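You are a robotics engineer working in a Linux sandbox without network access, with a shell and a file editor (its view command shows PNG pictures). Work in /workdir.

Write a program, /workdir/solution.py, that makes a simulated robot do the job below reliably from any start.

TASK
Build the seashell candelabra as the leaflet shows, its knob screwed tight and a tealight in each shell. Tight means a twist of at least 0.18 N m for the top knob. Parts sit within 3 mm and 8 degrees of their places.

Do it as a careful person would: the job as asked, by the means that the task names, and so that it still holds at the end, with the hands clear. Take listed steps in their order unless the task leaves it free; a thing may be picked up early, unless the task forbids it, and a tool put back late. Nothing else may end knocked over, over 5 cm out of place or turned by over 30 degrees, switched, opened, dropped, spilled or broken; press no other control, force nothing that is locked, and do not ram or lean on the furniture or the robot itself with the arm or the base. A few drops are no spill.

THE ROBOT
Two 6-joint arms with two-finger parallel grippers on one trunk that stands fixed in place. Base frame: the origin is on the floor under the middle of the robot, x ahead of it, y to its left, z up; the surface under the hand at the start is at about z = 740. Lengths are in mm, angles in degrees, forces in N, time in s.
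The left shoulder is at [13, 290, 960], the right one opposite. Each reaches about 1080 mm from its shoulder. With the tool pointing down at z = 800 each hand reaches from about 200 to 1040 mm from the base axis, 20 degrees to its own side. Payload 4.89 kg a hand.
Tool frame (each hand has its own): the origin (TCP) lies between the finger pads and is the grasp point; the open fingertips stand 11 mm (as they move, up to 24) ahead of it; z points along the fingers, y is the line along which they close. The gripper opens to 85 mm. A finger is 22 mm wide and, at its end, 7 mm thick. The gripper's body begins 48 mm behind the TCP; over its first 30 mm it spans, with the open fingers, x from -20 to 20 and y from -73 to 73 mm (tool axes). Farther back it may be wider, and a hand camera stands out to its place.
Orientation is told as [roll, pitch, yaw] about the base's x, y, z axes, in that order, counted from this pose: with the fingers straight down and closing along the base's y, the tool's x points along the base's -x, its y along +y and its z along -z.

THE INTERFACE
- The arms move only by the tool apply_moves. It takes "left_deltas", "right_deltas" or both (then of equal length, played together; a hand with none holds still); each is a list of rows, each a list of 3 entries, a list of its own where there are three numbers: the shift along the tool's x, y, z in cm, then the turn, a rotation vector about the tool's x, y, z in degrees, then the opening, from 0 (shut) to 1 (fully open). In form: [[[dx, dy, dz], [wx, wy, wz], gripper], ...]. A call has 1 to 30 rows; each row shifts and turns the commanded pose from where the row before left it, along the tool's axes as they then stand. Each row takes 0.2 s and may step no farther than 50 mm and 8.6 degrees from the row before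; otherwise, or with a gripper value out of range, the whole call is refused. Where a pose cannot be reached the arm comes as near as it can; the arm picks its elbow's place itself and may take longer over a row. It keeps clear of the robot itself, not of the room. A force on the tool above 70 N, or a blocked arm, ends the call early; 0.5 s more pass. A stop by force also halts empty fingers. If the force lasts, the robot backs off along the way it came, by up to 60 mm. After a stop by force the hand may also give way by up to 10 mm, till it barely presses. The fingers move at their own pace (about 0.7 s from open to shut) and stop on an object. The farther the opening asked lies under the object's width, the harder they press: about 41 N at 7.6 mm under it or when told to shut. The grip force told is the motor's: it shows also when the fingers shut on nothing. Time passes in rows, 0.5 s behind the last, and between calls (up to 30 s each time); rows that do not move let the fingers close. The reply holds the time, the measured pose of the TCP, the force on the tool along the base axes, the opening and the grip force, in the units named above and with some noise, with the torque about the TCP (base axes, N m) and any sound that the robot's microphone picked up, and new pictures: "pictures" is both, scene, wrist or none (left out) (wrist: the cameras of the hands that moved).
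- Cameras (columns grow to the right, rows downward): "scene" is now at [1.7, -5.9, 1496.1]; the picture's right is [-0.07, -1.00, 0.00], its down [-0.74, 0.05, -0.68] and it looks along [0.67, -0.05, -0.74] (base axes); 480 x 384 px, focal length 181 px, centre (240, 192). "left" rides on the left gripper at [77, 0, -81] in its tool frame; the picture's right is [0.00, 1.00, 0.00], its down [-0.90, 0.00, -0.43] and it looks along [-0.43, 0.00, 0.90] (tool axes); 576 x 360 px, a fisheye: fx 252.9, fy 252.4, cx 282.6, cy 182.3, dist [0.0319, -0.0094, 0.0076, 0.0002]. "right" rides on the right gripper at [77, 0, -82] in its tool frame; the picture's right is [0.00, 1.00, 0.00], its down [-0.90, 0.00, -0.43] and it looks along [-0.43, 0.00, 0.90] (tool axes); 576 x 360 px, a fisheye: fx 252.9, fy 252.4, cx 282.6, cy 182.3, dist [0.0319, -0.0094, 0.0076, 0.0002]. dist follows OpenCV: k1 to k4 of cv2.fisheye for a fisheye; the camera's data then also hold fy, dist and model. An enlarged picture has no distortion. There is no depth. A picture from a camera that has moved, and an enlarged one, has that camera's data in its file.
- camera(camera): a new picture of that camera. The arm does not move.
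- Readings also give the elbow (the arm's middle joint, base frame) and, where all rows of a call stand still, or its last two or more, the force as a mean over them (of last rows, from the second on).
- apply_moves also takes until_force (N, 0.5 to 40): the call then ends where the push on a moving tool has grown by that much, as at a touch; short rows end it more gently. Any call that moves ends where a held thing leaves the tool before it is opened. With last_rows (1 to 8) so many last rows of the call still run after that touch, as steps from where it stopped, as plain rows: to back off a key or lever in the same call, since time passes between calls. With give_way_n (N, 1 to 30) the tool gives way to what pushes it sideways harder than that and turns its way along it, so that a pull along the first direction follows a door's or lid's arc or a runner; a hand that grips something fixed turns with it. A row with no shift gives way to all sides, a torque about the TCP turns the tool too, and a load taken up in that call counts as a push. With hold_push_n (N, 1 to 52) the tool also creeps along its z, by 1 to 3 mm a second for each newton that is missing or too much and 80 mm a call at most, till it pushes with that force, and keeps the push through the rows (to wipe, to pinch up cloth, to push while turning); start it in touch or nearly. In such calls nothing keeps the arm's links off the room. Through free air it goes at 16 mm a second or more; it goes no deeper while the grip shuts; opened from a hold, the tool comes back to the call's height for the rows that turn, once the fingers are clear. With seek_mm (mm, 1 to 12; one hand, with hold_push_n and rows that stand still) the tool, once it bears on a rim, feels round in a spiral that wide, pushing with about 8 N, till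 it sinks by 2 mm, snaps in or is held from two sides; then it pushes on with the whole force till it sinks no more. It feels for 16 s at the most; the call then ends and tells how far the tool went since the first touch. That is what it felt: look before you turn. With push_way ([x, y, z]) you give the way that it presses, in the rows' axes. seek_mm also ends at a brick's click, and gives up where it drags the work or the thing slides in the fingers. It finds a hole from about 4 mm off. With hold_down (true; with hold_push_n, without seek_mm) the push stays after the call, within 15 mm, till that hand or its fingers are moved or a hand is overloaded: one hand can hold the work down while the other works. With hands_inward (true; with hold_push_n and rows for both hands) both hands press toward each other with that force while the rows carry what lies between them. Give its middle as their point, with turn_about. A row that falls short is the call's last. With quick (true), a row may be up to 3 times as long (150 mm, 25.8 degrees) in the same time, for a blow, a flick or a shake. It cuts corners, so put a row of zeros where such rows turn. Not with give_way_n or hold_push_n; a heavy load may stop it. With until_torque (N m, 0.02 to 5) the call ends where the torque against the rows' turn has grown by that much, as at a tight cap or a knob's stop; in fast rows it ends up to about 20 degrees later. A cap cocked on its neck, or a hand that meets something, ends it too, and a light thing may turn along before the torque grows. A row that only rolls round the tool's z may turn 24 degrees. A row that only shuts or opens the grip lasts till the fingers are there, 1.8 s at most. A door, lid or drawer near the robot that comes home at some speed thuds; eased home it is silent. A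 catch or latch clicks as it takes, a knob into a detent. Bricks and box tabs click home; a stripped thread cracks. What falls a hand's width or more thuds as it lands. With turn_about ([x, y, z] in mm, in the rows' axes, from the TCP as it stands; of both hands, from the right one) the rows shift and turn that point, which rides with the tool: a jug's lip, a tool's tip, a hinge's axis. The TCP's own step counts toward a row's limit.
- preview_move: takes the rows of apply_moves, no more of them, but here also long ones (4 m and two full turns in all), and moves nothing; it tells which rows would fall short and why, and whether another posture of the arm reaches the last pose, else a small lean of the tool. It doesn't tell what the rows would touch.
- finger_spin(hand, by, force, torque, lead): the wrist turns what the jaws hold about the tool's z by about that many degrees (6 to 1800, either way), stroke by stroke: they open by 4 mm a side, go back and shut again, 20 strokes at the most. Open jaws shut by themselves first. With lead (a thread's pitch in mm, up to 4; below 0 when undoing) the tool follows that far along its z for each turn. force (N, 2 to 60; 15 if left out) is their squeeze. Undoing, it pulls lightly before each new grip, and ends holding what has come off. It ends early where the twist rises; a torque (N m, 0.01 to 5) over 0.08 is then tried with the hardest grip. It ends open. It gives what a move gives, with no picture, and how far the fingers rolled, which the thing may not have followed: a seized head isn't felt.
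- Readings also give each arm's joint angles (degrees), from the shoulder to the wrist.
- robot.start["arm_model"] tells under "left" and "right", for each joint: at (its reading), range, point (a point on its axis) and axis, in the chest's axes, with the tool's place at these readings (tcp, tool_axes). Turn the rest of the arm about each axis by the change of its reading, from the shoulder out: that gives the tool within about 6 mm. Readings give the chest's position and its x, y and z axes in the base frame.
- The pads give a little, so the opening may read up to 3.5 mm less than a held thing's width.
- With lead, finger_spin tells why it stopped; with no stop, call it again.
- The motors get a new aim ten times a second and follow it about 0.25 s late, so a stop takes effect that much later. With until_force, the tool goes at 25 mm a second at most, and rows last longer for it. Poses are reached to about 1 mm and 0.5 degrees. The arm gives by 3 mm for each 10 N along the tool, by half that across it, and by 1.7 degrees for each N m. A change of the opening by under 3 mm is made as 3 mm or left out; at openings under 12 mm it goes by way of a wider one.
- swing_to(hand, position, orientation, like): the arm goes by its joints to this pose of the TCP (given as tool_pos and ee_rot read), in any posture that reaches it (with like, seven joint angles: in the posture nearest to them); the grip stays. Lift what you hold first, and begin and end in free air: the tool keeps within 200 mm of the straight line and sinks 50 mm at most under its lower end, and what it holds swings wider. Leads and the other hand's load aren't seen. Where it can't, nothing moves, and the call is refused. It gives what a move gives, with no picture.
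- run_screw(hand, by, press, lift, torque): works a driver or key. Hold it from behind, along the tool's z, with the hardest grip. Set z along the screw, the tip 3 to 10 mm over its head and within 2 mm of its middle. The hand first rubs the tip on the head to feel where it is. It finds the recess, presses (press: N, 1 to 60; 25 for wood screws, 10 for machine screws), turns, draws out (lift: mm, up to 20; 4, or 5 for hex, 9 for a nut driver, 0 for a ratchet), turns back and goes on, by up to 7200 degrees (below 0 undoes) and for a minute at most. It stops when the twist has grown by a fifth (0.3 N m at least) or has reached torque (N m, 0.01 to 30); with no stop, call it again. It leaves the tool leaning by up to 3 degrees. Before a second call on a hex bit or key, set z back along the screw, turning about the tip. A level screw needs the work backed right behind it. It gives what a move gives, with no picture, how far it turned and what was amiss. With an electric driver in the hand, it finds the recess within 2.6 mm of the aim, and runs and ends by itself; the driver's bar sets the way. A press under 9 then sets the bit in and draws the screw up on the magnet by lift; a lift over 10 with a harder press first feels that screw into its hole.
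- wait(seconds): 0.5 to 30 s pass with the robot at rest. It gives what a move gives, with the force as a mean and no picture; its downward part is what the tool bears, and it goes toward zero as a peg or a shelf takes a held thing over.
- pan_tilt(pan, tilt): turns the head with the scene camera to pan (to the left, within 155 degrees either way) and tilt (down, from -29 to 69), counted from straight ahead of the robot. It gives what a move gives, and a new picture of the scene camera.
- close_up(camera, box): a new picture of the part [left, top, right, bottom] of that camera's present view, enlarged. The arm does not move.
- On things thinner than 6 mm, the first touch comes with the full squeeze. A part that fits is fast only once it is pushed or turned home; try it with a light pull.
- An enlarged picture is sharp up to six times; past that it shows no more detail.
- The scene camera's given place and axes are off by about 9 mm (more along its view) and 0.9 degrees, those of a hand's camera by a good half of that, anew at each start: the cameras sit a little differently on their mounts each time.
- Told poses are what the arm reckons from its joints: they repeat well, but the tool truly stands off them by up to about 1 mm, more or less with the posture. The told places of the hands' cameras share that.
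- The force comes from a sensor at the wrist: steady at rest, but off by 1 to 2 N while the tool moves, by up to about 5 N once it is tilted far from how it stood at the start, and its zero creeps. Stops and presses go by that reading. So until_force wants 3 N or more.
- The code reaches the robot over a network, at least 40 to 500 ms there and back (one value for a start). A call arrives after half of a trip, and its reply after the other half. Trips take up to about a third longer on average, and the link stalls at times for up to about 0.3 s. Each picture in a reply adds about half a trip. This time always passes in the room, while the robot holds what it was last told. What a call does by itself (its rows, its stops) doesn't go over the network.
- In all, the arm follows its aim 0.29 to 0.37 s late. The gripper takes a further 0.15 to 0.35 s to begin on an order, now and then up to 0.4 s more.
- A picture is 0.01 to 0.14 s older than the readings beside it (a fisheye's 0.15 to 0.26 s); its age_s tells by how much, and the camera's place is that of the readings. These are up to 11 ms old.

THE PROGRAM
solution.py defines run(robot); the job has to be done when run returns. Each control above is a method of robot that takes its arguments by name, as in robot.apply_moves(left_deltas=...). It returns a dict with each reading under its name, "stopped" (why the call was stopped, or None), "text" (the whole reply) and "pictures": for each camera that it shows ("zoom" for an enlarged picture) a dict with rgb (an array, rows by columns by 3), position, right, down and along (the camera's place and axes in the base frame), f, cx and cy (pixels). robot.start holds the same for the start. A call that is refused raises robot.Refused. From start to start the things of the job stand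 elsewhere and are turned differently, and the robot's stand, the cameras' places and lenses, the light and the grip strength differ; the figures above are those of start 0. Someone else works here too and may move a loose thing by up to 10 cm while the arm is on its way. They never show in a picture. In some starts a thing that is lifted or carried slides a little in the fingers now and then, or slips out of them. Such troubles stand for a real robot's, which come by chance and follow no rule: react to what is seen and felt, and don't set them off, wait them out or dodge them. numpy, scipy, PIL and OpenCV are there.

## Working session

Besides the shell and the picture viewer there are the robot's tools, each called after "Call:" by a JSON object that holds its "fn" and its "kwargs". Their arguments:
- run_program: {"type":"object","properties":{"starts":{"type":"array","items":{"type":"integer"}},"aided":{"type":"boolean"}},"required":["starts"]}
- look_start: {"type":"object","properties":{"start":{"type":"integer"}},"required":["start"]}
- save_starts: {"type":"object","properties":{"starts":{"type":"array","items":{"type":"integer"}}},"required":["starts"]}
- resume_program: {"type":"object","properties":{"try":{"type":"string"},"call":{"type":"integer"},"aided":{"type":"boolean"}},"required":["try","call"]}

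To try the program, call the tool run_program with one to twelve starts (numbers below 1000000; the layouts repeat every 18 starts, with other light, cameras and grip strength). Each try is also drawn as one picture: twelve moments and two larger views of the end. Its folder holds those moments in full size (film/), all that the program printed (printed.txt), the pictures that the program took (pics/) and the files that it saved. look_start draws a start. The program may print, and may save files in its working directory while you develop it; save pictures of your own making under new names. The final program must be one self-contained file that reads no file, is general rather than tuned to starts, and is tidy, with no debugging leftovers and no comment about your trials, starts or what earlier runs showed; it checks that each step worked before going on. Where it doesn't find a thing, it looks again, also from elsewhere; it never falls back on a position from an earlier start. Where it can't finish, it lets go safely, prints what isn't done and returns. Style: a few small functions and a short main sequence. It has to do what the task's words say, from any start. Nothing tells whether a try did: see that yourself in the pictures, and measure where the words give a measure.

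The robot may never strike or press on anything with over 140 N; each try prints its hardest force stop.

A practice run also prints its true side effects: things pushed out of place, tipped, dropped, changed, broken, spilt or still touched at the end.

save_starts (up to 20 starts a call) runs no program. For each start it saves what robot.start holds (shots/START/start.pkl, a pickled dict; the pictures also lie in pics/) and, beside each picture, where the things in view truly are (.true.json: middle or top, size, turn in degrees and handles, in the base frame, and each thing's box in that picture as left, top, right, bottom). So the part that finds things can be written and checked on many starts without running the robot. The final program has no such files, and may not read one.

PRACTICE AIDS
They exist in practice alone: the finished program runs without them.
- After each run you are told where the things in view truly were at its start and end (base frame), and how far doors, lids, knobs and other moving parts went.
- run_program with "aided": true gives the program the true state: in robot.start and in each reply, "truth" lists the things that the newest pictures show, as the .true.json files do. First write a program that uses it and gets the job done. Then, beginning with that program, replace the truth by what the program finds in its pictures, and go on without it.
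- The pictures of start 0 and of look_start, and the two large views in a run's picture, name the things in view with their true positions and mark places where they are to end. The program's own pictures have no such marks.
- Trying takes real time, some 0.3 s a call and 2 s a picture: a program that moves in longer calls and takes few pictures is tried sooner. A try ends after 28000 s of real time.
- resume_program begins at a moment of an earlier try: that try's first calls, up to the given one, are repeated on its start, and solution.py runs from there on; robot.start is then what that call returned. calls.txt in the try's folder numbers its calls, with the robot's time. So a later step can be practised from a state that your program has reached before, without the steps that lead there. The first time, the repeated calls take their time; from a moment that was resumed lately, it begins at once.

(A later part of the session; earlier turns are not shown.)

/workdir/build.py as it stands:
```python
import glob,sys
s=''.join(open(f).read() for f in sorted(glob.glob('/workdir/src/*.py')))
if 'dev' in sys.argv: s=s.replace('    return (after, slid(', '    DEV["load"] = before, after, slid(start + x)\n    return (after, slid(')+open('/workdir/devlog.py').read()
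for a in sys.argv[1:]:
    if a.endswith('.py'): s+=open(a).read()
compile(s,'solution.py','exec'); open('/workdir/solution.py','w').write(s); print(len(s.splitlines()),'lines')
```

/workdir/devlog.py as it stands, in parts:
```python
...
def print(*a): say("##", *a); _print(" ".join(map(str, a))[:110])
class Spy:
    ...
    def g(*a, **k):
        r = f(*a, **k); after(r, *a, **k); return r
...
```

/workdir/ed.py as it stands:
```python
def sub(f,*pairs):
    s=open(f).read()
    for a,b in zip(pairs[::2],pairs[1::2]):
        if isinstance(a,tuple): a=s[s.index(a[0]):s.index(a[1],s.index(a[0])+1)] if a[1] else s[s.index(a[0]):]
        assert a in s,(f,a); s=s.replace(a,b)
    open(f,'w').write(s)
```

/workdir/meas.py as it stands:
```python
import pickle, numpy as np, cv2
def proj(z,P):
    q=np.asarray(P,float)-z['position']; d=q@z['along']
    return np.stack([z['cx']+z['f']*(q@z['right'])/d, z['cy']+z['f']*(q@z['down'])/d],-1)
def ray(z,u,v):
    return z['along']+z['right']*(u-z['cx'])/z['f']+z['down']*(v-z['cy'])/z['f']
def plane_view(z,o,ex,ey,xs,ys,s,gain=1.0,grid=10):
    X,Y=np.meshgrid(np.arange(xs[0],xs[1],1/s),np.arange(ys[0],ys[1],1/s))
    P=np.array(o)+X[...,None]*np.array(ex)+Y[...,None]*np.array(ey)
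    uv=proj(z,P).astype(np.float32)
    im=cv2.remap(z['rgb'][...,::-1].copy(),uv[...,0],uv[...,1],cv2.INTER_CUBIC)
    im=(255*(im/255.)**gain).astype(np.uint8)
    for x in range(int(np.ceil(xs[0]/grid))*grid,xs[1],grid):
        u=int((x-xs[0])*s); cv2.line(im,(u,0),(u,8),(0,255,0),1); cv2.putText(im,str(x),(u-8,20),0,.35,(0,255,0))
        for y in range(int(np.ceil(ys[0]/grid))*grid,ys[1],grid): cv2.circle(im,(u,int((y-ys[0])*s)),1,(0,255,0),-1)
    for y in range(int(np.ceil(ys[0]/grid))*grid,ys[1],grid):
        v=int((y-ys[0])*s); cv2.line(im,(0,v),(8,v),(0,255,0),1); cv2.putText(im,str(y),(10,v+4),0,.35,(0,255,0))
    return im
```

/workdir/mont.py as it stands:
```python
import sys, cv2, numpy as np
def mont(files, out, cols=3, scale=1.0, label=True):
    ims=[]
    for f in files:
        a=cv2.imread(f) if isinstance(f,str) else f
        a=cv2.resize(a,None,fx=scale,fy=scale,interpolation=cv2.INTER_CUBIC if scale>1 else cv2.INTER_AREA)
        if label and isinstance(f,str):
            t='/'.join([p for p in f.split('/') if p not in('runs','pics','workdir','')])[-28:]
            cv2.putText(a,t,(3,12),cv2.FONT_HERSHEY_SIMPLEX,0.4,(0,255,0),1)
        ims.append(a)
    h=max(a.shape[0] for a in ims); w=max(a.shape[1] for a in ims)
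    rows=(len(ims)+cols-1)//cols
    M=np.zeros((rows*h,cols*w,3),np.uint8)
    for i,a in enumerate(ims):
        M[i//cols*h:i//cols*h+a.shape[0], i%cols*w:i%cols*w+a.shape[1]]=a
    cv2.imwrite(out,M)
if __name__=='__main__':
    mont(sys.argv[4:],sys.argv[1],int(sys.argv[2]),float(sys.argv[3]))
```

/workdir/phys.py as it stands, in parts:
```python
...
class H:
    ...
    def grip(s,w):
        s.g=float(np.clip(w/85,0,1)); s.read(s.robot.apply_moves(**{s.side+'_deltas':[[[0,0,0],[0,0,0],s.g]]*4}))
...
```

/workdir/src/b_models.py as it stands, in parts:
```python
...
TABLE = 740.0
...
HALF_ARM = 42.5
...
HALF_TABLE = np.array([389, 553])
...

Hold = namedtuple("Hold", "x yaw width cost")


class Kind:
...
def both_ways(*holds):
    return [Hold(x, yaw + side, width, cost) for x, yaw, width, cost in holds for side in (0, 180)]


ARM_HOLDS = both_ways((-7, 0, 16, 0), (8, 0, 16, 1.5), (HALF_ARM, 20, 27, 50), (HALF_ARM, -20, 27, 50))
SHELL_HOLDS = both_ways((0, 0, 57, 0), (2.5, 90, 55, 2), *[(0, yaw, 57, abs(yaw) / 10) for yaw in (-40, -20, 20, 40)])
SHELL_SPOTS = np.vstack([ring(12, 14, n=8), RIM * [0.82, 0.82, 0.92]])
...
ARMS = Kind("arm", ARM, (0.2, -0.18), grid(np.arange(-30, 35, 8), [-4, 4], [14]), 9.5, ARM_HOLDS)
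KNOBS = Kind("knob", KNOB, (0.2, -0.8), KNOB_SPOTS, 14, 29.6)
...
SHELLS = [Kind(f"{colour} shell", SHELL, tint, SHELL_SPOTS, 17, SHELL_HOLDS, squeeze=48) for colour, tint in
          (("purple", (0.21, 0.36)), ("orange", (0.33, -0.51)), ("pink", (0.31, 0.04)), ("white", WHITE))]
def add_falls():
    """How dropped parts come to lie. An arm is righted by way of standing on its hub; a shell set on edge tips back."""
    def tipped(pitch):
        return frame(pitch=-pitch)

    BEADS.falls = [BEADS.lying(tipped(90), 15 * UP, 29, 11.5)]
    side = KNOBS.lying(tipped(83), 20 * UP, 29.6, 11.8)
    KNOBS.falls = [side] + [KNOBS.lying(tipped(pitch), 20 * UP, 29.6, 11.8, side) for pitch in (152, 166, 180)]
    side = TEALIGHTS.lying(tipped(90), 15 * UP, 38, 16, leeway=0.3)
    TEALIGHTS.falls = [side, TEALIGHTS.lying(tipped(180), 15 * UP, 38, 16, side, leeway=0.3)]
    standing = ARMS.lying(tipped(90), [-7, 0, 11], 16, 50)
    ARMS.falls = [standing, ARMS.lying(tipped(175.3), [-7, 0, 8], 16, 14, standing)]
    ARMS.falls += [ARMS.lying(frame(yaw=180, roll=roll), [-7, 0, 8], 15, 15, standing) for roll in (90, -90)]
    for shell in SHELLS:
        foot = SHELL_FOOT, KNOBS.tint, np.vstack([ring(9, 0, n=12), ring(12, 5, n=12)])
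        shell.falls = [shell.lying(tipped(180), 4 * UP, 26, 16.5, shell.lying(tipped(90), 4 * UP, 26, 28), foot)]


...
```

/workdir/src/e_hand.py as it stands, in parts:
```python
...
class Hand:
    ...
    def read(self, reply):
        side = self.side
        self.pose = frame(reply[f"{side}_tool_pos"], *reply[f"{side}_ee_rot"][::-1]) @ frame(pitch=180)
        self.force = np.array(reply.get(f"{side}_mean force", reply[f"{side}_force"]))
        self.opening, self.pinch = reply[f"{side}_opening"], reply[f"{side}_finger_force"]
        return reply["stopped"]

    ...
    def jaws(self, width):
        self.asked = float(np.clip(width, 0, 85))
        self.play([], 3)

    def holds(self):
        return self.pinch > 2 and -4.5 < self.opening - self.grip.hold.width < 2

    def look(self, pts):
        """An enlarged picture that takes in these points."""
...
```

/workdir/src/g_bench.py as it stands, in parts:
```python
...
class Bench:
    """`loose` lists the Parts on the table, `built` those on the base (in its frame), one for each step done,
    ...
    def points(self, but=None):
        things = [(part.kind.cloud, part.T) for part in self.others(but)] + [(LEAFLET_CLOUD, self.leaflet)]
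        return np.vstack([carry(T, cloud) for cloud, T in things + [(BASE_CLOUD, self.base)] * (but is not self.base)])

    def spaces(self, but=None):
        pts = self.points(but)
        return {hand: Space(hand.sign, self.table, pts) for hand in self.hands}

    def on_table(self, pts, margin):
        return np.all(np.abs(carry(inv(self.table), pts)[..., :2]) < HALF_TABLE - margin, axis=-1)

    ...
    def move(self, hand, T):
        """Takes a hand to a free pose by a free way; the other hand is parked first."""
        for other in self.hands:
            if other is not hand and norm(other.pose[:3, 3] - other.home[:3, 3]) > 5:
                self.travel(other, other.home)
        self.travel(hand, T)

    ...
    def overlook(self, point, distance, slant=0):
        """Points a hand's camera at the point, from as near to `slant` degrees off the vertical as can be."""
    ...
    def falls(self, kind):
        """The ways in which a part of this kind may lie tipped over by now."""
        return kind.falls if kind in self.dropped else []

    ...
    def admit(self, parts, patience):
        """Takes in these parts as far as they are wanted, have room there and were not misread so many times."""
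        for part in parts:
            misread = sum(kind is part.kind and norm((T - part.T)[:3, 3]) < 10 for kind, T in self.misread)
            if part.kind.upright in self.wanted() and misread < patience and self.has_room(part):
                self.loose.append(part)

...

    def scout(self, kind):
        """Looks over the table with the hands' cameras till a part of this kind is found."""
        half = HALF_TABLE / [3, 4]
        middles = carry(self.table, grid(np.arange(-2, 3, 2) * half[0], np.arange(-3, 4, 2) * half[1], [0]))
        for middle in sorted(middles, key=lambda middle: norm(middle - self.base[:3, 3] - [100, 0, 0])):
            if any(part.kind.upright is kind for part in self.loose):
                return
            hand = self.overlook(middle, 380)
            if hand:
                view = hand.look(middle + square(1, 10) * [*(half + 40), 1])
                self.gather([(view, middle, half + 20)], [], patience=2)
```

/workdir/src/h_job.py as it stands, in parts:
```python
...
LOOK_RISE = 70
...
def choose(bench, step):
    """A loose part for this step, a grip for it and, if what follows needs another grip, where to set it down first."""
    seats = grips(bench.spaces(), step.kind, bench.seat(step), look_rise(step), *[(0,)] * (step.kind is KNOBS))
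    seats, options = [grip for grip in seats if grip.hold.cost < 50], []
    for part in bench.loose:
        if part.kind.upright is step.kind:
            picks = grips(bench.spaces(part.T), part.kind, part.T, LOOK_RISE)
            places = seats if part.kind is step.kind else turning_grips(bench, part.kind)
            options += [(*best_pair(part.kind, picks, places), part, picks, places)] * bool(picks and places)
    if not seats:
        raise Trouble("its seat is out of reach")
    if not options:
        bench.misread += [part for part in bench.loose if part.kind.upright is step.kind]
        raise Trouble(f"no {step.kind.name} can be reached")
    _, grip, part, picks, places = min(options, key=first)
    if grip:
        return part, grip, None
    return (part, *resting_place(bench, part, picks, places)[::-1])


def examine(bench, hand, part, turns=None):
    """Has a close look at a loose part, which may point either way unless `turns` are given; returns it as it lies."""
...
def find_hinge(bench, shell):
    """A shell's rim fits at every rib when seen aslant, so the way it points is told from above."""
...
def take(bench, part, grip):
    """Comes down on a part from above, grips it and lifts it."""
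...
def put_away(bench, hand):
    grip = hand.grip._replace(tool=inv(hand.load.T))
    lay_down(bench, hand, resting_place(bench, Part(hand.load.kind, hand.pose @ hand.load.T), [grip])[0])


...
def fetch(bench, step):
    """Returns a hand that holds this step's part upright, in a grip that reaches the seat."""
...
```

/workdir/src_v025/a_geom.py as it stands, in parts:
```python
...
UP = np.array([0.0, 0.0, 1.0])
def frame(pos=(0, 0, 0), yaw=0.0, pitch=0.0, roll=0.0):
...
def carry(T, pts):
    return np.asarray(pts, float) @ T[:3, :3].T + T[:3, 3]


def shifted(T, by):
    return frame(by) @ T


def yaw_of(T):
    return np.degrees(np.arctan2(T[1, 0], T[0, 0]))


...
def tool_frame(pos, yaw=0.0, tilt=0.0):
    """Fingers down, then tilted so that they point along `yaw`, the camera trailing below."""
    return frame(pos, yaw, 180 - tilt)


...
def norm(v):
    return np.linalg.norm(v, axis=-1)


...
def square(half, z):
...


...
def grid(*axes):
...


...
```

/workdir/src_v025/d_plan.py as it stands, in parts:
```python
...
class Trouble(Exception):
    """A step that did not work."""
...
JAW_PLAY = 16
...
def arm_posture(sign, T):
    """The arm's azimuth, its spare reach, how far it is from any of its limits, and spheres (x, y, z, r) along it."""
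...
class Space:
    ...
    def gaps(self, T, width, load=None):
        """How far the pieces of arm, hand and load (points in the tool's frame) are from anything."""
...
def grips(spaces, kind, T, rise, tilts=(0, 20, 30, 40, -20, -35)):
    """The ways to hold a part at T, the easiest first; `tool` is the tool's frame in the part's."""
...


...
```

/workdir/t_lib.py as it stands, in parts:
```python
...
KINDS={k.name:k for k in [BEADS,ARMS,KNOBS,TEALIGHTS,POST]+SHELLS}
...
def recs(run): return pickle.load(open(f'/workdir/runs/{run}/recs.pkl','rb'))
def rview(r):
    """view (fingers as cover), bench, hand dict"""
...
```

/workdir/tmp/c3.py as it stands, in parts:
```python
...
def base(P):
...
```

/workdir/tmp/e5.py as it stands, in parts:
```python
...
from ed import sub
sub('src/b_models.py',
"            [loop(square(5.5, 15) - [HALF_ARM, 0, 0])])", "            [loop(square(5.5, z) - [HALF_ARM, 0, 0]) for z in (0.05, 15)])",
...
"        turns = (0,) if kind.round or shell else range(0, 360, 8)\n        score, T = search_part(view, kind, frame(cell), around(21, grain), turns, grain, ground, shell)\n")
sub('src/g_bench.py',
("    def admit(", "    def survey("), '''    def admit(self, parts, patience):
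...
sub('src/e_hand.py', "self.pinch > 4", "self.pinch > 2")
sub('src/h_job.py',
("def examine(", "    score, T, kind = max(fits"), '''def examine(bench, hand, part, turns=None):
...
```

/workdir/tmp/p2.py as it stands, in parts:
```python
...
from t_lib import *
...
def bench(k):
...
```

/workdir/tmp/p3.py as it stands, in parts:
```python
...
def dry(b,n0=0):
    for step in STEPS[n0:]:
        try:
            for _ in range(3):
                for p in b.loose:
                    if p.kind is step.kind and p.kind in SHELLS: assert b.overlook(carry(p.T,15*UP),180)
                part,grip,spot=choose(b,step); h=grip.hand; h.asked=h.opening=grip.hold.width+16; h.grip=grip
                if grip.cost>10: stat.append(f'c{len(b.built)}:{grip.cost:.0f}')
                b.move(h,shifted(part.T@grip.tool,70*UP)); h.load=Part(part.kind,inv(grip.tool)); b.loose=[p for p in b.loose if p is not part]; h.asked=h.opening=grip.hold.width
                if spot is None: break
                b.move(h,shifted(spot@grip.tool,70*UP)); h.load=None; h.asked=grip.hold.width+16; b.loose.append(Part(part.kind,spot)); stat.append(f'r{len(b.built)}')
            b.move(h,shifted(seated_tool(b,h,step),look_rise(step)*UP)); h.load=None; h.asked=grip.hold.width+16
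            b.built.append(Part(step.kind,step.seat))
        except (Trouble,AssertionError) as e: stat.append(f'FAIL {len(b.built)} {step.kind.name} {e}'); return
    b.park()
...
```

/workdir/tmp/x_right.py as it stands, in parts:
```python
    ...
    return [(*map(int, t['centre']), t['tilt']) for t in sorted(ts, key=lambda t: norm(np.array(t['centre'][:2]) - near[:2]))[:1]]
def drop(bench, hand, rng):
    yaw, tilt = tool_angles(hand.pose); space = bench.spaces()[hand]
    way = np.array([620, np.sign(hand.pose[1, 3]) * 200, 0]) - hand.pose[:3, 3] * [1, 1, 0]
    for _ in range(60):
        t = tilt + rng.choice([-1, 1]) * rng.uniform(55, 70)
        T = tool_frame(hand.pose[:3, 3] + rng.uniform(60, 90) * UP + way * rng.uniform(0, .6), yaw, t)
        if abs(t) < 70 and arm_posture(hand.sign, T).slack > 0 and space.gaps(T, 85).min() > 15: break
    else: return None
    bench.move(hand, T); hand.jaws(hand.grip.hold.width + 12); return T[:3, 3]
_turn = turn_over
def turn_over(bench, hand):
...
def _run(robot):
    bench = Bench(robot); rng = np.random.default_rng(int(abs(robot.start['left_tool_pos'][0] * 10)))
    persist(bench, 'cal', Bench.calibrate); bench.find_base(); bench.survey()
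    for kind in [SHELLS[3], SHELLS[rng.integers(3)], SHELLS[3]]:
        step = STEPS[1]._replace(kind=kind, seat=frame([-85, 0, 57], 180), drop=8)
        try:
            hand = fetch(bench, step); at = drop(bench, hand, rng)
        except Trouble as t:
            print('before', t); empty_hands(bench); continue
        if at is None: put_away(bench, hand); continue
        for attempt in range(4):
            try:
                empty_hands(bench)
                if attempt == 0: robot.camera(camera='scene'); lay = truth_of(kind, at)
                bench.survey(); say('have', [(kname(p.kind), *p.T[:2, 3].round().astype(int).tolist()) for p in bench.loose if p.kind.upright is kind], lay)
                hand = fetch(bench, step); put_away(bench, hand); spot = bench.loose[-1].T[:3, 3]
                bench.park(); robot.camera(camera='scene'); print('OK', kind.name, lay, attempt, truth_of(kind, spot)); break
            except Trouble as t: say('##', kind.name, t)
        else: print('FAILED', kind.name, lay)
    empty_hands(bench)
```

```bash
cd /workdir && python3 - <<'E'
s=open('tmp/x_right.py').read()
a,b=s.index('def drop('),s.index('_turn = turn_over')
s=s[:a]+'''def drop(bench, kind, rng):
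    bench.scout(kind); find = lambda: next(p for p in bench.loose if p.kind is kind)
    find_hinge(bench, find()); part = find(); grip = grips(bench.spaces(part.T), kind, part.T, LOOK_RISE, (45,))[0]; hand = grip.hand
    hand.asked = grip.hold.width + JAW_PLAY; bench.move(hand, shifted(part.T @ grip.tool, LOOK_RISE * UP)); part = examine(bench, hand, part, range(-10, 11, 2)); take(bench, part, grip)
    space = bench.spaces()[hand]; spots = grid(np.arange(450, 850, 20), np.arange(-400, 400, 20), [TABLE + 75]); spots = spots[bench.on_table(spots, 110)]
    free = cdist(spots[:, :2], bench.points()[:, :2]).min(axis=1)
    for k in np.argsort(-free)[:60]:
        for yaw in rng.permutation(np.arange(0, 360, 30)):
            T = tool_frame(spots[k], yaw, -72)
            if arm_posture(hand.sign, T).slack > 10 and space.gaps(T, 85).min() > 12:
                bench.move(hand, T); hand.jaws(grip.hold.width + 20); return T[:3, 3]
    put_away(bench, hand)
_gather = Bench.gather
def gather(s, views, known, patience):
    s.admit([p for p in known if p.kind is KNOBS], 9); _gather(s, views, known, patience)
Bench.gather = gather
'''+s[b:]
s=s.replace("hand = fetch(bench, step); at = drop(bench, hand, rng)","at = drop(bench, kind, rng)").replace("if at is None: put_away(bench, hand); continue","if at is None: continue").replace("[SHELLS[3], SHELLS[rng.integers(3)], SHELLS[3]]","[SHELLS[3], SHELLS[rng.integers(3)]]").replace("range(4):","range(3):").replace("except Trouble as t:\n            print('before'","except (Trouble, IndexError) as t:\n            print('before'")
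open('tmp/x_right.py','w').write(s)
E
python3 build.py dev tmp/x_right.py && python3 -c "import solution"
```

```text
1558 lines
```

Call:
{"fn": "run_program", "kwargs": {"starts": [421,426,428], "aided": true}}

```text
start 421: the program ran to its end; ended at 102 s after 49 calls; force stops 0; side effects: none; picture: runs/028_start421/film.png
truly, at the start (base frame, mm): candelabra base middle [394.0, -36.0, 826.0], turned 91.0 degrees; spacer bead middle [601.0, 203.0, 750.0], turned -52.0 degrees; driftwood arm middle [705.0, 203.0, 751.0], turned 63.0 degrees; shell dish middle [408.0, -179.0, 750.0], turned -100.0 degrees; tealight middle [869.0, -455.0, 748.0], turned 82.0 degrees; spacer bead middle [731.0, 401.0, 750.0], turned -39.0 degrees; driftwood arm middle [560.0, 331.0, 751.0], turned 140.0 degrees; shell dish middle [729.0, -410.0, 750.0], turned 175.0 degrees; tealight middle [549.0, -474.0, 748.0], turned -152.0 degrees; spacer bead middle [627.0, 88.0, 750.0], turned 46.0 degrees; driftwood arm middle [669.0, -104.0, 751.0], turned -47.0 degrees; shell dish middle [915.0, -334.0, 750.0], turned -179.0 degrees; tealight middle [559.0, -240.0, 748.0], turned -170.0 degrees; spacer bead middle [523.0, 119.0, 750.0], turned -109.0 degrees; driftwood arm middle [724.0, 326.0, 751.0], turned -11.0 degrees; shell dish middle [435.0, -313.0, 750.0], turned 154.0 degrees
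truly, at the end (base frame, mm): candelabra base middle [394.0, -36.0, 826.0], turned 91.0 degrees; spacer bead middle [601.0, 203.0, 750.0], turned -52.0 degrees; driftwood arm middle [705.0, 203.0, 751.0], turned 63.0 degrees; shell dish middle [408.0, -179.0, 750.0], turned -100.0 degrees; tealight middle [869.0, -455.0, 748.0], turned 82.0 degrees; spacer bead middle [731.0, 401.0, 750.0], turned -39.0 degrees; driftwood arm middle [560.0, 331.0, 751.0], turned 140.0 degrees; shell dish middle [729.0, -410.0, 750.0], turned 175.0 degrees; tealight middle [549.0, -474.0, 748.0], turned -152.0 degrees; spacer bead middle [627.0, 88.0, 750.0], turned 46.0 degrees; driftwood arm middle [669.0, -104.0, 751.0], turned -47.0 degrees; shell dish middle [915.0, -334.0, 750.0], turned -179.0 degrees; tealight middle [559.0, -240.0, 748.0], turned -170.0 degrees; spacer bead middle [523.0, 119.0, 750.0], turned -109.0 degrees; driftwood arm middle [724.0, 326.0, 751.0], turned -11.0 degrees; shell dish middle [479.0, -430.0, 750.0], turned -59.0 degrees
Traceback (most recent call last):
  File "solution.py", line 1511, in run
    try: _run(Spy(robot)); say('END built', len(DEV['bench'].built))
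         ~~~~^^^^^^^^^^^^
  File "solution.py", line 1553, in _run
    bench.survey(); say('have', [(kname(p.kind), *p.T[:2, 3].round().astype(int).tolist()) for p in bench.loose if p.kind.upright is kind], lay)
                                                                                                                                            ^^^
UnboundLocalError: cannot access local variable 'lay' where it is not associated with a value

start 426: the program ran to its end; ended at 182 s after 66 calls; force stops 0; side effects: none; picture: runs/028_start426/film.png
truly, at the start (base frame, mm): candelabra base middle [742.0, -121.0, 826.0], turned 164.0 degrees; spacer bead middle [701.0, 488.0, 750.0], turned -11.0 degrees; driftwood arm middle [514.0, 145.0, 751.0], turned -23.0 degrees; shell dish middle [621.0, -321.0, 750.0], turned 82.0 degrees; tealight middle [611.0, -499.0, 748.0], turned -65.0 degrees; spacer bead middle [771.0, 212.0, 750.0], turned 179.0 degrees; driftwood arm middle [557.0, 298.0, 751.0], turned -134.0 degrees; shell dish middle [467.0, -56.0, 750.0], turned -55.0 degrees; tealight middle [659.0, -436.0, 748.0], turned -94.0 degrees; spacer bead middle [709.0, 235.0, 750.0], turned 155.0 degrees; driftwood arm middle [755.0, 307.0, 751.0], turned -168.0 degrees; shell dish middle [588.0, 51.0, 750.0], turned 113.0 degrees; tealight middle [797.0, -342.0, 748.0], turned -145.0 degrees; driftwood arm middle [938.0, 360.0, 751.0], turned -49.0 degrees; shell dish middle [981.0, -280.0, 750.0], turned -80.0 degrees; tealight middle [942.0, -390.0, 748.0], turned -70.0 degrees
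truly, at the end (base frame, mm): candelabra base middle [742.0, -121.0, 826.0], turned 164.0 degrees; spacer bead middle [701.0, 488.0, 750.0], turned -11.0 degrees; driftwood arm middle [514.0, 145.0, 751.0], turned -23.0 degrees; shell dish middle [621.0, -321.0, 750.0], turned 82.0 degrees; tealight middle [611.0, -499.0, 748.0], turned -65.0 degrees; spacer bead middle [771.0, 212.0, 750.0], turned 179.0 degrees; driftwood arm middle [557.0, 298.0, 751.0], turned -134.0 degrees; shell dish middle [578.0, -81.0, 750.0], turned 180.0 degrees; tealight middle [659.0, -436.0, 748.0], turned -94.0 degrees; spacer bead middle [709.0, 235.0, 750.0], turned 155.0 degrees; driftwood arm middle [755.0, 307.0, 751.0], turned -168.0 degrees; shell dish middle [588.0, 51.0, 750.0], turned 113.0 degrees; tealight middle [797.0, -342.0, 748.0], turned -145.0 degrees; spacer bead middle [900.0, 258.0, 750.0], turned 163.0 degrees; driftwood arm middle [938.0, 360.0, 751.0], turned -49.0 degrees; shell dish middle [981.0, -280.0, 750.0], turned -80.0 degrees
before list index out of range
OK orange shell [(474, -107, 750, 0)] 0 [(578, -81, 750, 0)]

start 428: the program ran to its end; ended at 287 s after 112 calls; force stops 0; side effects: none; picture: runs/028_start428/film.png
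truly, at the start (base frame, mm): candelabra base middle [783.0, -1.0, 826.0], turned -91.0 degrees; spacer bead middle [737.0, 235.0, 750.0], turned 50.0 degrees; driftwood arm middle [931.0, 383.0, 751.0], turned -3.0 degrees; shell dish middle [799.0, -153.0, 750.0], turned 20.0 degrees; tealight middle [545.0, -223.0, 748.0], turned -106.0 degrees; spacer bead middle [695.0, 298.0, 750.0], turned 50.0 degrees; driftwood arm middle [564.0, 134.0, 751.0], turned 159.0 degrees; shell dish middle [538.0, -20.0, 750.0], turned -134.0 degrees; tealight middle [666.0, -103.0, 748.0], turned 135.0 degrees; spacer bead middle [547.0, 258.0, 750.0], turned 147.0 degrees; driftwood arm middle [709.0, 393.0, 751.0], turned 42.0 degrees; shell dish middle [963.0, -314.0, 750.0], turned 116.0 degrees; tealight middle [871.0, -366.0, 748.0], turned -66.0 degrees; spacer bead middle [857.0, 290.0, 750.0], turned 21.0 degrees; driftwood arm middle [933.0, 489.0, 751.0], turned 15.0 degrees; shell dish middle [735.0, -337.0, 750.0], turned -98.0 degrees
truly, at the end (base frame, mm): candelabra base middle [783.0, -1.0, 826.0], turned -91.0 degrees; spacer bead middle [737.0, 235.0, 750.0], turned 50.0 degrees; driftwood arm middle [931.0, 383.0, 751.0], turned -3.0 degrees; shell dish middle [457.0, -160.0, 750.0], turned 180.0 degrees; tealight middle [545.0, -223.0, 748.0], turned -106.0 degrees; spacer bead middle [695.0, 298.0, 750.0], turned 50.0 degrees; driftwood arm middle [564.0, 134.0, 751.0], turned 159.0 degrees; shell dish middle [538.0, -20.0, 750.0], turned -134.0 degrees; tealight middle [666.0, -103.0, 748.0], turned 135.0 degrees; spacer bead middle [547.0, 258.0, 750.0], turned 147.0 degrees; driftwood arm middle [709.0, 393.0, 751.0], turned 42.0 degrees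; shell dish middle [963.0, -314.0, 750.0], turned 116.0 degrees; tealight middle [871.0, -366.0, 748.0], turned -66.0 degrees; spacer bead middle [857.0, 290.0, 750.0], turned 21.0 degrees; driftwood arm middle [933.0, 489.0, 751.0], turned 15.0 degrees; shell dish middle [661.0, -239.0, 750.0], turned 29.0 degrees
before the right hand did not arrive: out of reach
OK purple shell [(391, -500, 750, 179)] 0 [(457, -160, 750, 0)]
```

```bash
cd /workdir; for d in runs/028_start*; do echo "== $d"; awk '/have /{f=1} f' $d/log.txt | grep -v "base 0\|survey" | uniq | cut -c1-230 | head -44; done
```

```text
== runs/028_start421
== runs/028_start426
[ 122| 144] have [('orange shell', 475, -108)] [(474, -107, 750, 0)]
[ 149| 159]   locate orange shell 0.91 d [2.2 0.4 0. ] 1.8 | err [ 0.5 -0.3  0. ] yaw -0 tilt 0
[ 149| 159]   locate orange shell1 0.17 d [10.9 13.3  0. ] 0.0 | err [ 9.2 12.6  0. ] yaw -2 tilt 0
[ 149| 159] step 0 orange shell at [ 476.8 -107.3] left (0, 180) tilt 0 cost 0.0 
[ 154| 163]   locate orange shell 0.91 d [0.1 0.  0. ] 0.2 | err [ 0.6 -0.3  0. ] yaw -0 tilt 0
[ 154| 163]   locate orange shell1 0.14 d [11.3 -8.5  0. ] -0.0 | err [11.8 -8.9  0. ] yaw -0 tilt 0
[ 165| 170]   took, opening 56.4 pinch 41.4
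[ 173| 178]   ease side [ 0.7 -1. ] 2.8 -0.1!
[ 182| 184] ## OK orange shell [(474, -107, 750, 0)] 0 [(578, -81, 750, 0)]
[ 182| 184] END built 0
== runs/028_start428
[ 151| 168] have [('purple shell', 389, -489)] [(391, -500, 750, 179)]
[ 173| 181]   locate purple shell 0.36 d [-0.2 -9.5  0. ] 80.8 | err [-2.  -0.5  1. ] yaw 83 tilt 179
[ 173| 181]   locate purple shell1 0.92 d [  4.8 -11.5   0. ] -0.0 | err [ 0.8 -0.5  1. ] yaw 2 tilt 179
[ 173| 182] step 0 purple shell1 at [ 394.  -500.1] left (0, 135) tilt 40 cost 2.2 
[ 184| 189]   locate purple shell 0.33 d [-13.1   6.4   0. ] 8.1 | err [-12.3   5.6   1. ] yaw 10 tilt 179
[ 184| 189]   locate purple shell 0.33 d [-12.1   8.    0. ] -150.5 | err [-7.2  9.4  1. ] yaw -149 tilt 179
[ 184| 189]   locate purple shell1 0.77 d [-0.9 -0.   0. ] -0.0 | err [-0.1 -0.5  1. ] yaw 2 tilt 179
[ 195| 197]   took, opening 25.8 pinch 34.9
[ 195| 197] TURN purple shell1 opening 25.8
[ 217| 218]   ease side [3.7 0.1] 4.1[0,0,2] 3.9! 4.0[1,0,3] 3.9[1,0,5] 3.7[1,0,7] 3.2[3,0,10] 3.1[3,0,10] 2.4[2,0,8] 2.4[2,0,7] 1.4[2,0,8]
[ 225| 249]   after turn [('purple shell', 470, -161)] [(469, -160, 750, 0), (538, -20, 750, 0), (963, -314, 750, 0), (661, -239, 750, 0)]
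[ 247| 254]   locate purple shell 0.90 d [-2.7  1.7  0. ] -3.2 | err [ 0.4 -0.2  0. ] yaw -0 tilt 0
[ 247| 254]   locate purple shell1 0.02 d [ -8.1 -21.1   0. ] -0.0 | err [ -4.9 -22.9   0. ] yaw 3 tilt 0
[ 247| 254] step 0 purple shell at [ 467.5 -158.9] right (0, 180) tilt 0 cost 1.1 
[ 258| 262]   locate purple shell 0.88 d [-0.1  0.8  0. ] 0.7 | err [0.4 0.6 0. ] yaw 0 tilt 0
[ 258| 262]   locate purple shell1 0.08 d [ 12.6 -20.3   0. ] 0.0 | err [ 13.1 -20.5   0. ] yaw -0 tilt 0
[ 269| 269]   took, opening 56.2 pinch 35.6
[ 280| 280]   ease side [-0.6  0.1] 3.1 0.1!
[ 287| 285] ## OK purple shell [(391, -500, 750, 179)] 0 [(457, -160, 750, 0)]
[ 287| 285] END built 0
```

```bash
cd /workdir; tail -4 runs/028_start421/log.txt | cut -c1-200; cat tmp/p3.py | head -30; cat > tmp/g4.py <<'E'
import sys; sys.path.insert(0,'/workdir')
from t_lib import *
class H:
    def __init__(s,sign): s.sign=sign; s.side='left' if sign>0 else 'right'
for run,near,kn in (('026_start406',(943,170),'arm'),('026_start412',(533,92),'arm3')):
    R=recs(run); r=R[-1]; v,b,h=rview(r); b.hands=[H(1),H(-1)]; b.loose=[p for p in b.loose if p.kind.name!='arm']
    t=[t for q in R[::-1] for t in q['truth'] if 'arm' in t['name'] and norm(np.array(t['centre'][:2])-near)<8][0]
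    print(run,t,'base',b.base[:2,3],yaw_of(b.base),'leaflet',b.leaflet[:2,3],yaw_of(b.leaflet),len(b.built),'table',b.table[:2,3])
    print([(p.kind.name,p.T[:2,3].round()) for p in b.loose if norm(p.T[:2,3]-near)<160])
    T=frame([*t['centre'][:2],TABLE],t['yaw']+(180 if kn=='arm3' else 0)); k=KINDS[kn]
    print(' now',[(g.hand.side,g.hold[:2],g.tilt,round(g.cost)) for g in grips(b.spaces(),k,T,LOOK_RISE)][:6])
    k=copy(k); k.holds=both_ways(*[(x,0,16,0) for x in (-15,-7,8,16)],(-42.5,0,30,0),*[(42.5,y,27,0) for y in (-45,-20,0,20,45)]) if kn=='arm' else both_ways(*[(x,0,15,0) for x in (-15,7,25,42)])
    print(' more',[(g.hand.side,g.hold[:2],g.tilt,round(g.cost)) for g in grips(b.spaces(),k,T,LOOK_RISE,(0,10,20,30,40,50,-10,-20,-35,-50))][:12])
E
python3 tmp/g4.py
```

```text
[  75|  90]   locate white shell 0.73 d [-0.4  0.5  0. ] -0.1 | err [-0.2  2.   0. ] yaw -0 tilt 0
[  86|  98]   took, opening 56.4 pinch 36.6
[ 100| 109] ## white shell the right hand did not arrive: out of reach
[ 101| 131] survey: missing []
import sys; sys.path.insert(0,'/workdir'); sys.path.insert(0,'/workdir/tmp')
import t_lib
from p2 import *
stat=[]
ow=t_lib.wander
def w(A,B,f):
    t0=time.time(); r=ow(A,B,f); stat.append(f'W{len(r)}/{time.time()-t0:.0f}s'); return r
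t_lib.wander=w
def dry(b,n0=0):
    for step in STEPS[n0:]:
        try:
            for _ in range(3):
                for p in b.loose:
                    if p.kind is step.kind and p.kind in SHELLS: assert b.overlook(carry(p.T,15*UP),180)
                part,grip,spot=choose(b,step); h=grip.hand; h.asked=h.opening=grip.hold.width+16; h.grip=grip
                if grip.cost>10: stat.append(f'c{len(b.built)}:{grip.cost:.0f}')
                b.move(h,shifted(part.T@grip.tool,70*UP)); h.load=Part(part.kind,inv(grip.tool)); b.loose=[p for p in b.loose if p is not part]; h.asked=h.opening=grip.hold.width
                if spot is None: break
                b.move(h,shifted(spot@grip.tool,70*UP)); h.load=None; h.asked=grip.hold.width+16; b.loose.append(Part(part.kind,spot)); stat.append(f'r{len(b.built)}')
            b.move(h,shifted(seated_tool(b,h,step),look_rise(step)*UP)); h.load=None; h.asked=grip.hold.width+16
            b.built.append(Part(step.kind,step.seat))
        except (Trouble,AssertionError) as e: stat.append(f'FAIL {len(b.built)} {step.kind.name} {e}'); return
    b.park()
if __name__=='__main__':
  for a in sys.argv[1:]:
    k,seed=(list(map(int,a.split(':')))+[0])[:2]
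    b=bench(k); stat.clear(); t0=time.time()
    if seed:
        rng=np.random.default_rng(seed+k*100)
        for _ in range(200):
026_start406 {'name': 'driftwood arm', 'centre': [943.0, 170.0, 751.0], 'size': [114.0, 30.0, 23.0], 'yaw': 39.0, 'tilt': 0, 'foot_top_z': [740.0, 763.0]} base [725.81 -72.87] -12.104690485141349 leaflet [947.95 -66.25] -2.81135014939827 7 table [746.43 -59.49]
[]
 now []
 more [('left', (-42.5, 0), 20, 1), ('left', (-42.5, 0), 10, 1), ('left', (-42.5, 0), 30, 2), ('left', (-42.5, 0), 40, 2), ('left', (-42.5, 180), -10, 3), ('left', (-42.5, 180), -20, 3), ('left', (-42.5, 0), 0, 4), ('left', (-42.5, 180), 0, 4), ('left', (-42.5, 180), -35, 5), ('left', (-42.5, 180), -50, 8), ('left', (-15, 0), 40, 13), ('left', (-15, 180), -50, 16)]
026_start412 {'name': 'driftwood arm', 'centre': [533.0, 92.0, 755.0], 'size': [114.0, 30.0, 23.0], 'yaw': 2.0, 'tilt': 90, 'foot_top_z': [739.0, 770.0]} base [461.35 -14.95] 17.558748786262555 leaflet [784.    -0.46] -0.35837232340921227 5 table [593.77  -9.42]
[]
 now []
 more [('left', (-15, 180), 0, 0), ('right', (-15, 180), 0, 0), ('left', (-15, 180), 10, 1), ('right', (-15, 180), 10, 1), ('left', (-15, 180), -10, 1), ('right', (-15, 180), -10, 1), ('left', (-15, 180), 20, 2), ('right', (-15, 0), 0, 2), ('left', (-15, 180), -20, 3), ('right', (-15, 180), -20, 3), ('right', (-15, 180), 20, 3), ('right', (-15, 0), 10, 3)]
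```

```bash
cd /workdir && python3 - <<'E'
from ed import sub
sub('src/b_models.py',"ARM_HOLDS = both_ways((-7, 0, 16, 0), (8, 0, 16, 1.5), (HALF_ARM, 20, 27, 50), (HALF_ARM, -20, 27, 50))",
"""ARM_HOLDS = both_ways((-7, 0, 16, 0), (8, 0, 16, 1.5),
                      (-HALF_ARM, 0, 30, MAKESHIFT), (HALF_ARM, 20, 27, MAKESHIFT), (HALF_ARM, -20, 27, MAKESHIFT))""",
'''Hold = namedtuple("Hold", "x yaw width cost")
''','''Hold = namedtuple("Hold", "x yaw width cost")
MAKESHIFT = 50  # the cost of a hold that only serves to get a part out of a tight place
''',
'''    for shell in SHELLS:
        foot''','''    for fall in ARMS.falls[1:]:
        fall.holds += both_ways((-15, 0, fall.holds[0].width, MAKESHIFT))
    for shell in SHELLS:
        foot''')
sub('src/h_job.py',"grip.hold.cost < 50]","grip.hold.cost < MAKESHIFT]")
sub('src/g_bench.py',('    def scout(self',None),'''    def knows(self, kind):
        return any(part.kind.upright is kind for part in self.loose)

    def scout(self, kind):
        """Looks over the table with the hands' cameras till a part of this kind is known."""
        half = HALF_TABLE / [3, 4]
        middles = carry(self.table, grid(np.arange(-2, 3, 2) * half[0], np.arange(-3, 4, 2) * half[1], [0]))
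        for middle in sorted(middles, key=lambda middle: norm(middle - self.base[:3, 3] - [100, 0, 0])):
            if not self.knows(kind) and (hand := self.overlook(middle, 380)):
                view = hand.look(middle + square(1, 10) * [*(half + 40), 1])
                self.gather([(view, middle, half + 20)], [], patience=2)
        if not self.knows(kind):
            self.misread = []
            raise Trouble("it is not in sight")
''')
E
cat >> tmp/x_drop.py <<'E'
def persist(bench, what, action, *args, again=None):
    n = 0
    for attempt in [action] + 14 * [again or action]:
        try: return attempt(bench, *args)
        except (Trouble, bench.robot.Refused) as trouble:
            print(f"{what}: {trouble}"); n += 'dropped for' not in str(trouble)
            if n > 4: break
    raise Trouble(f"{what} failed")
E
tail -5 src/g_bench.py; head -3 src/h_job.py; python3 build.py dev tmp/x_drop.py && python3 -c "import solution"
```

```text
                view = hand.look(middle + square(1, 10) * [*(half + 40), 1])
                self.gather([(view, middle, half + 20)], [], patience=2)
        if not self.knows(kind):
            self.misread = []
            raise Trouble("it is not in sight")


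# ---------------------------------------------------------------- taking parts up and setting them down
1559 lines
```

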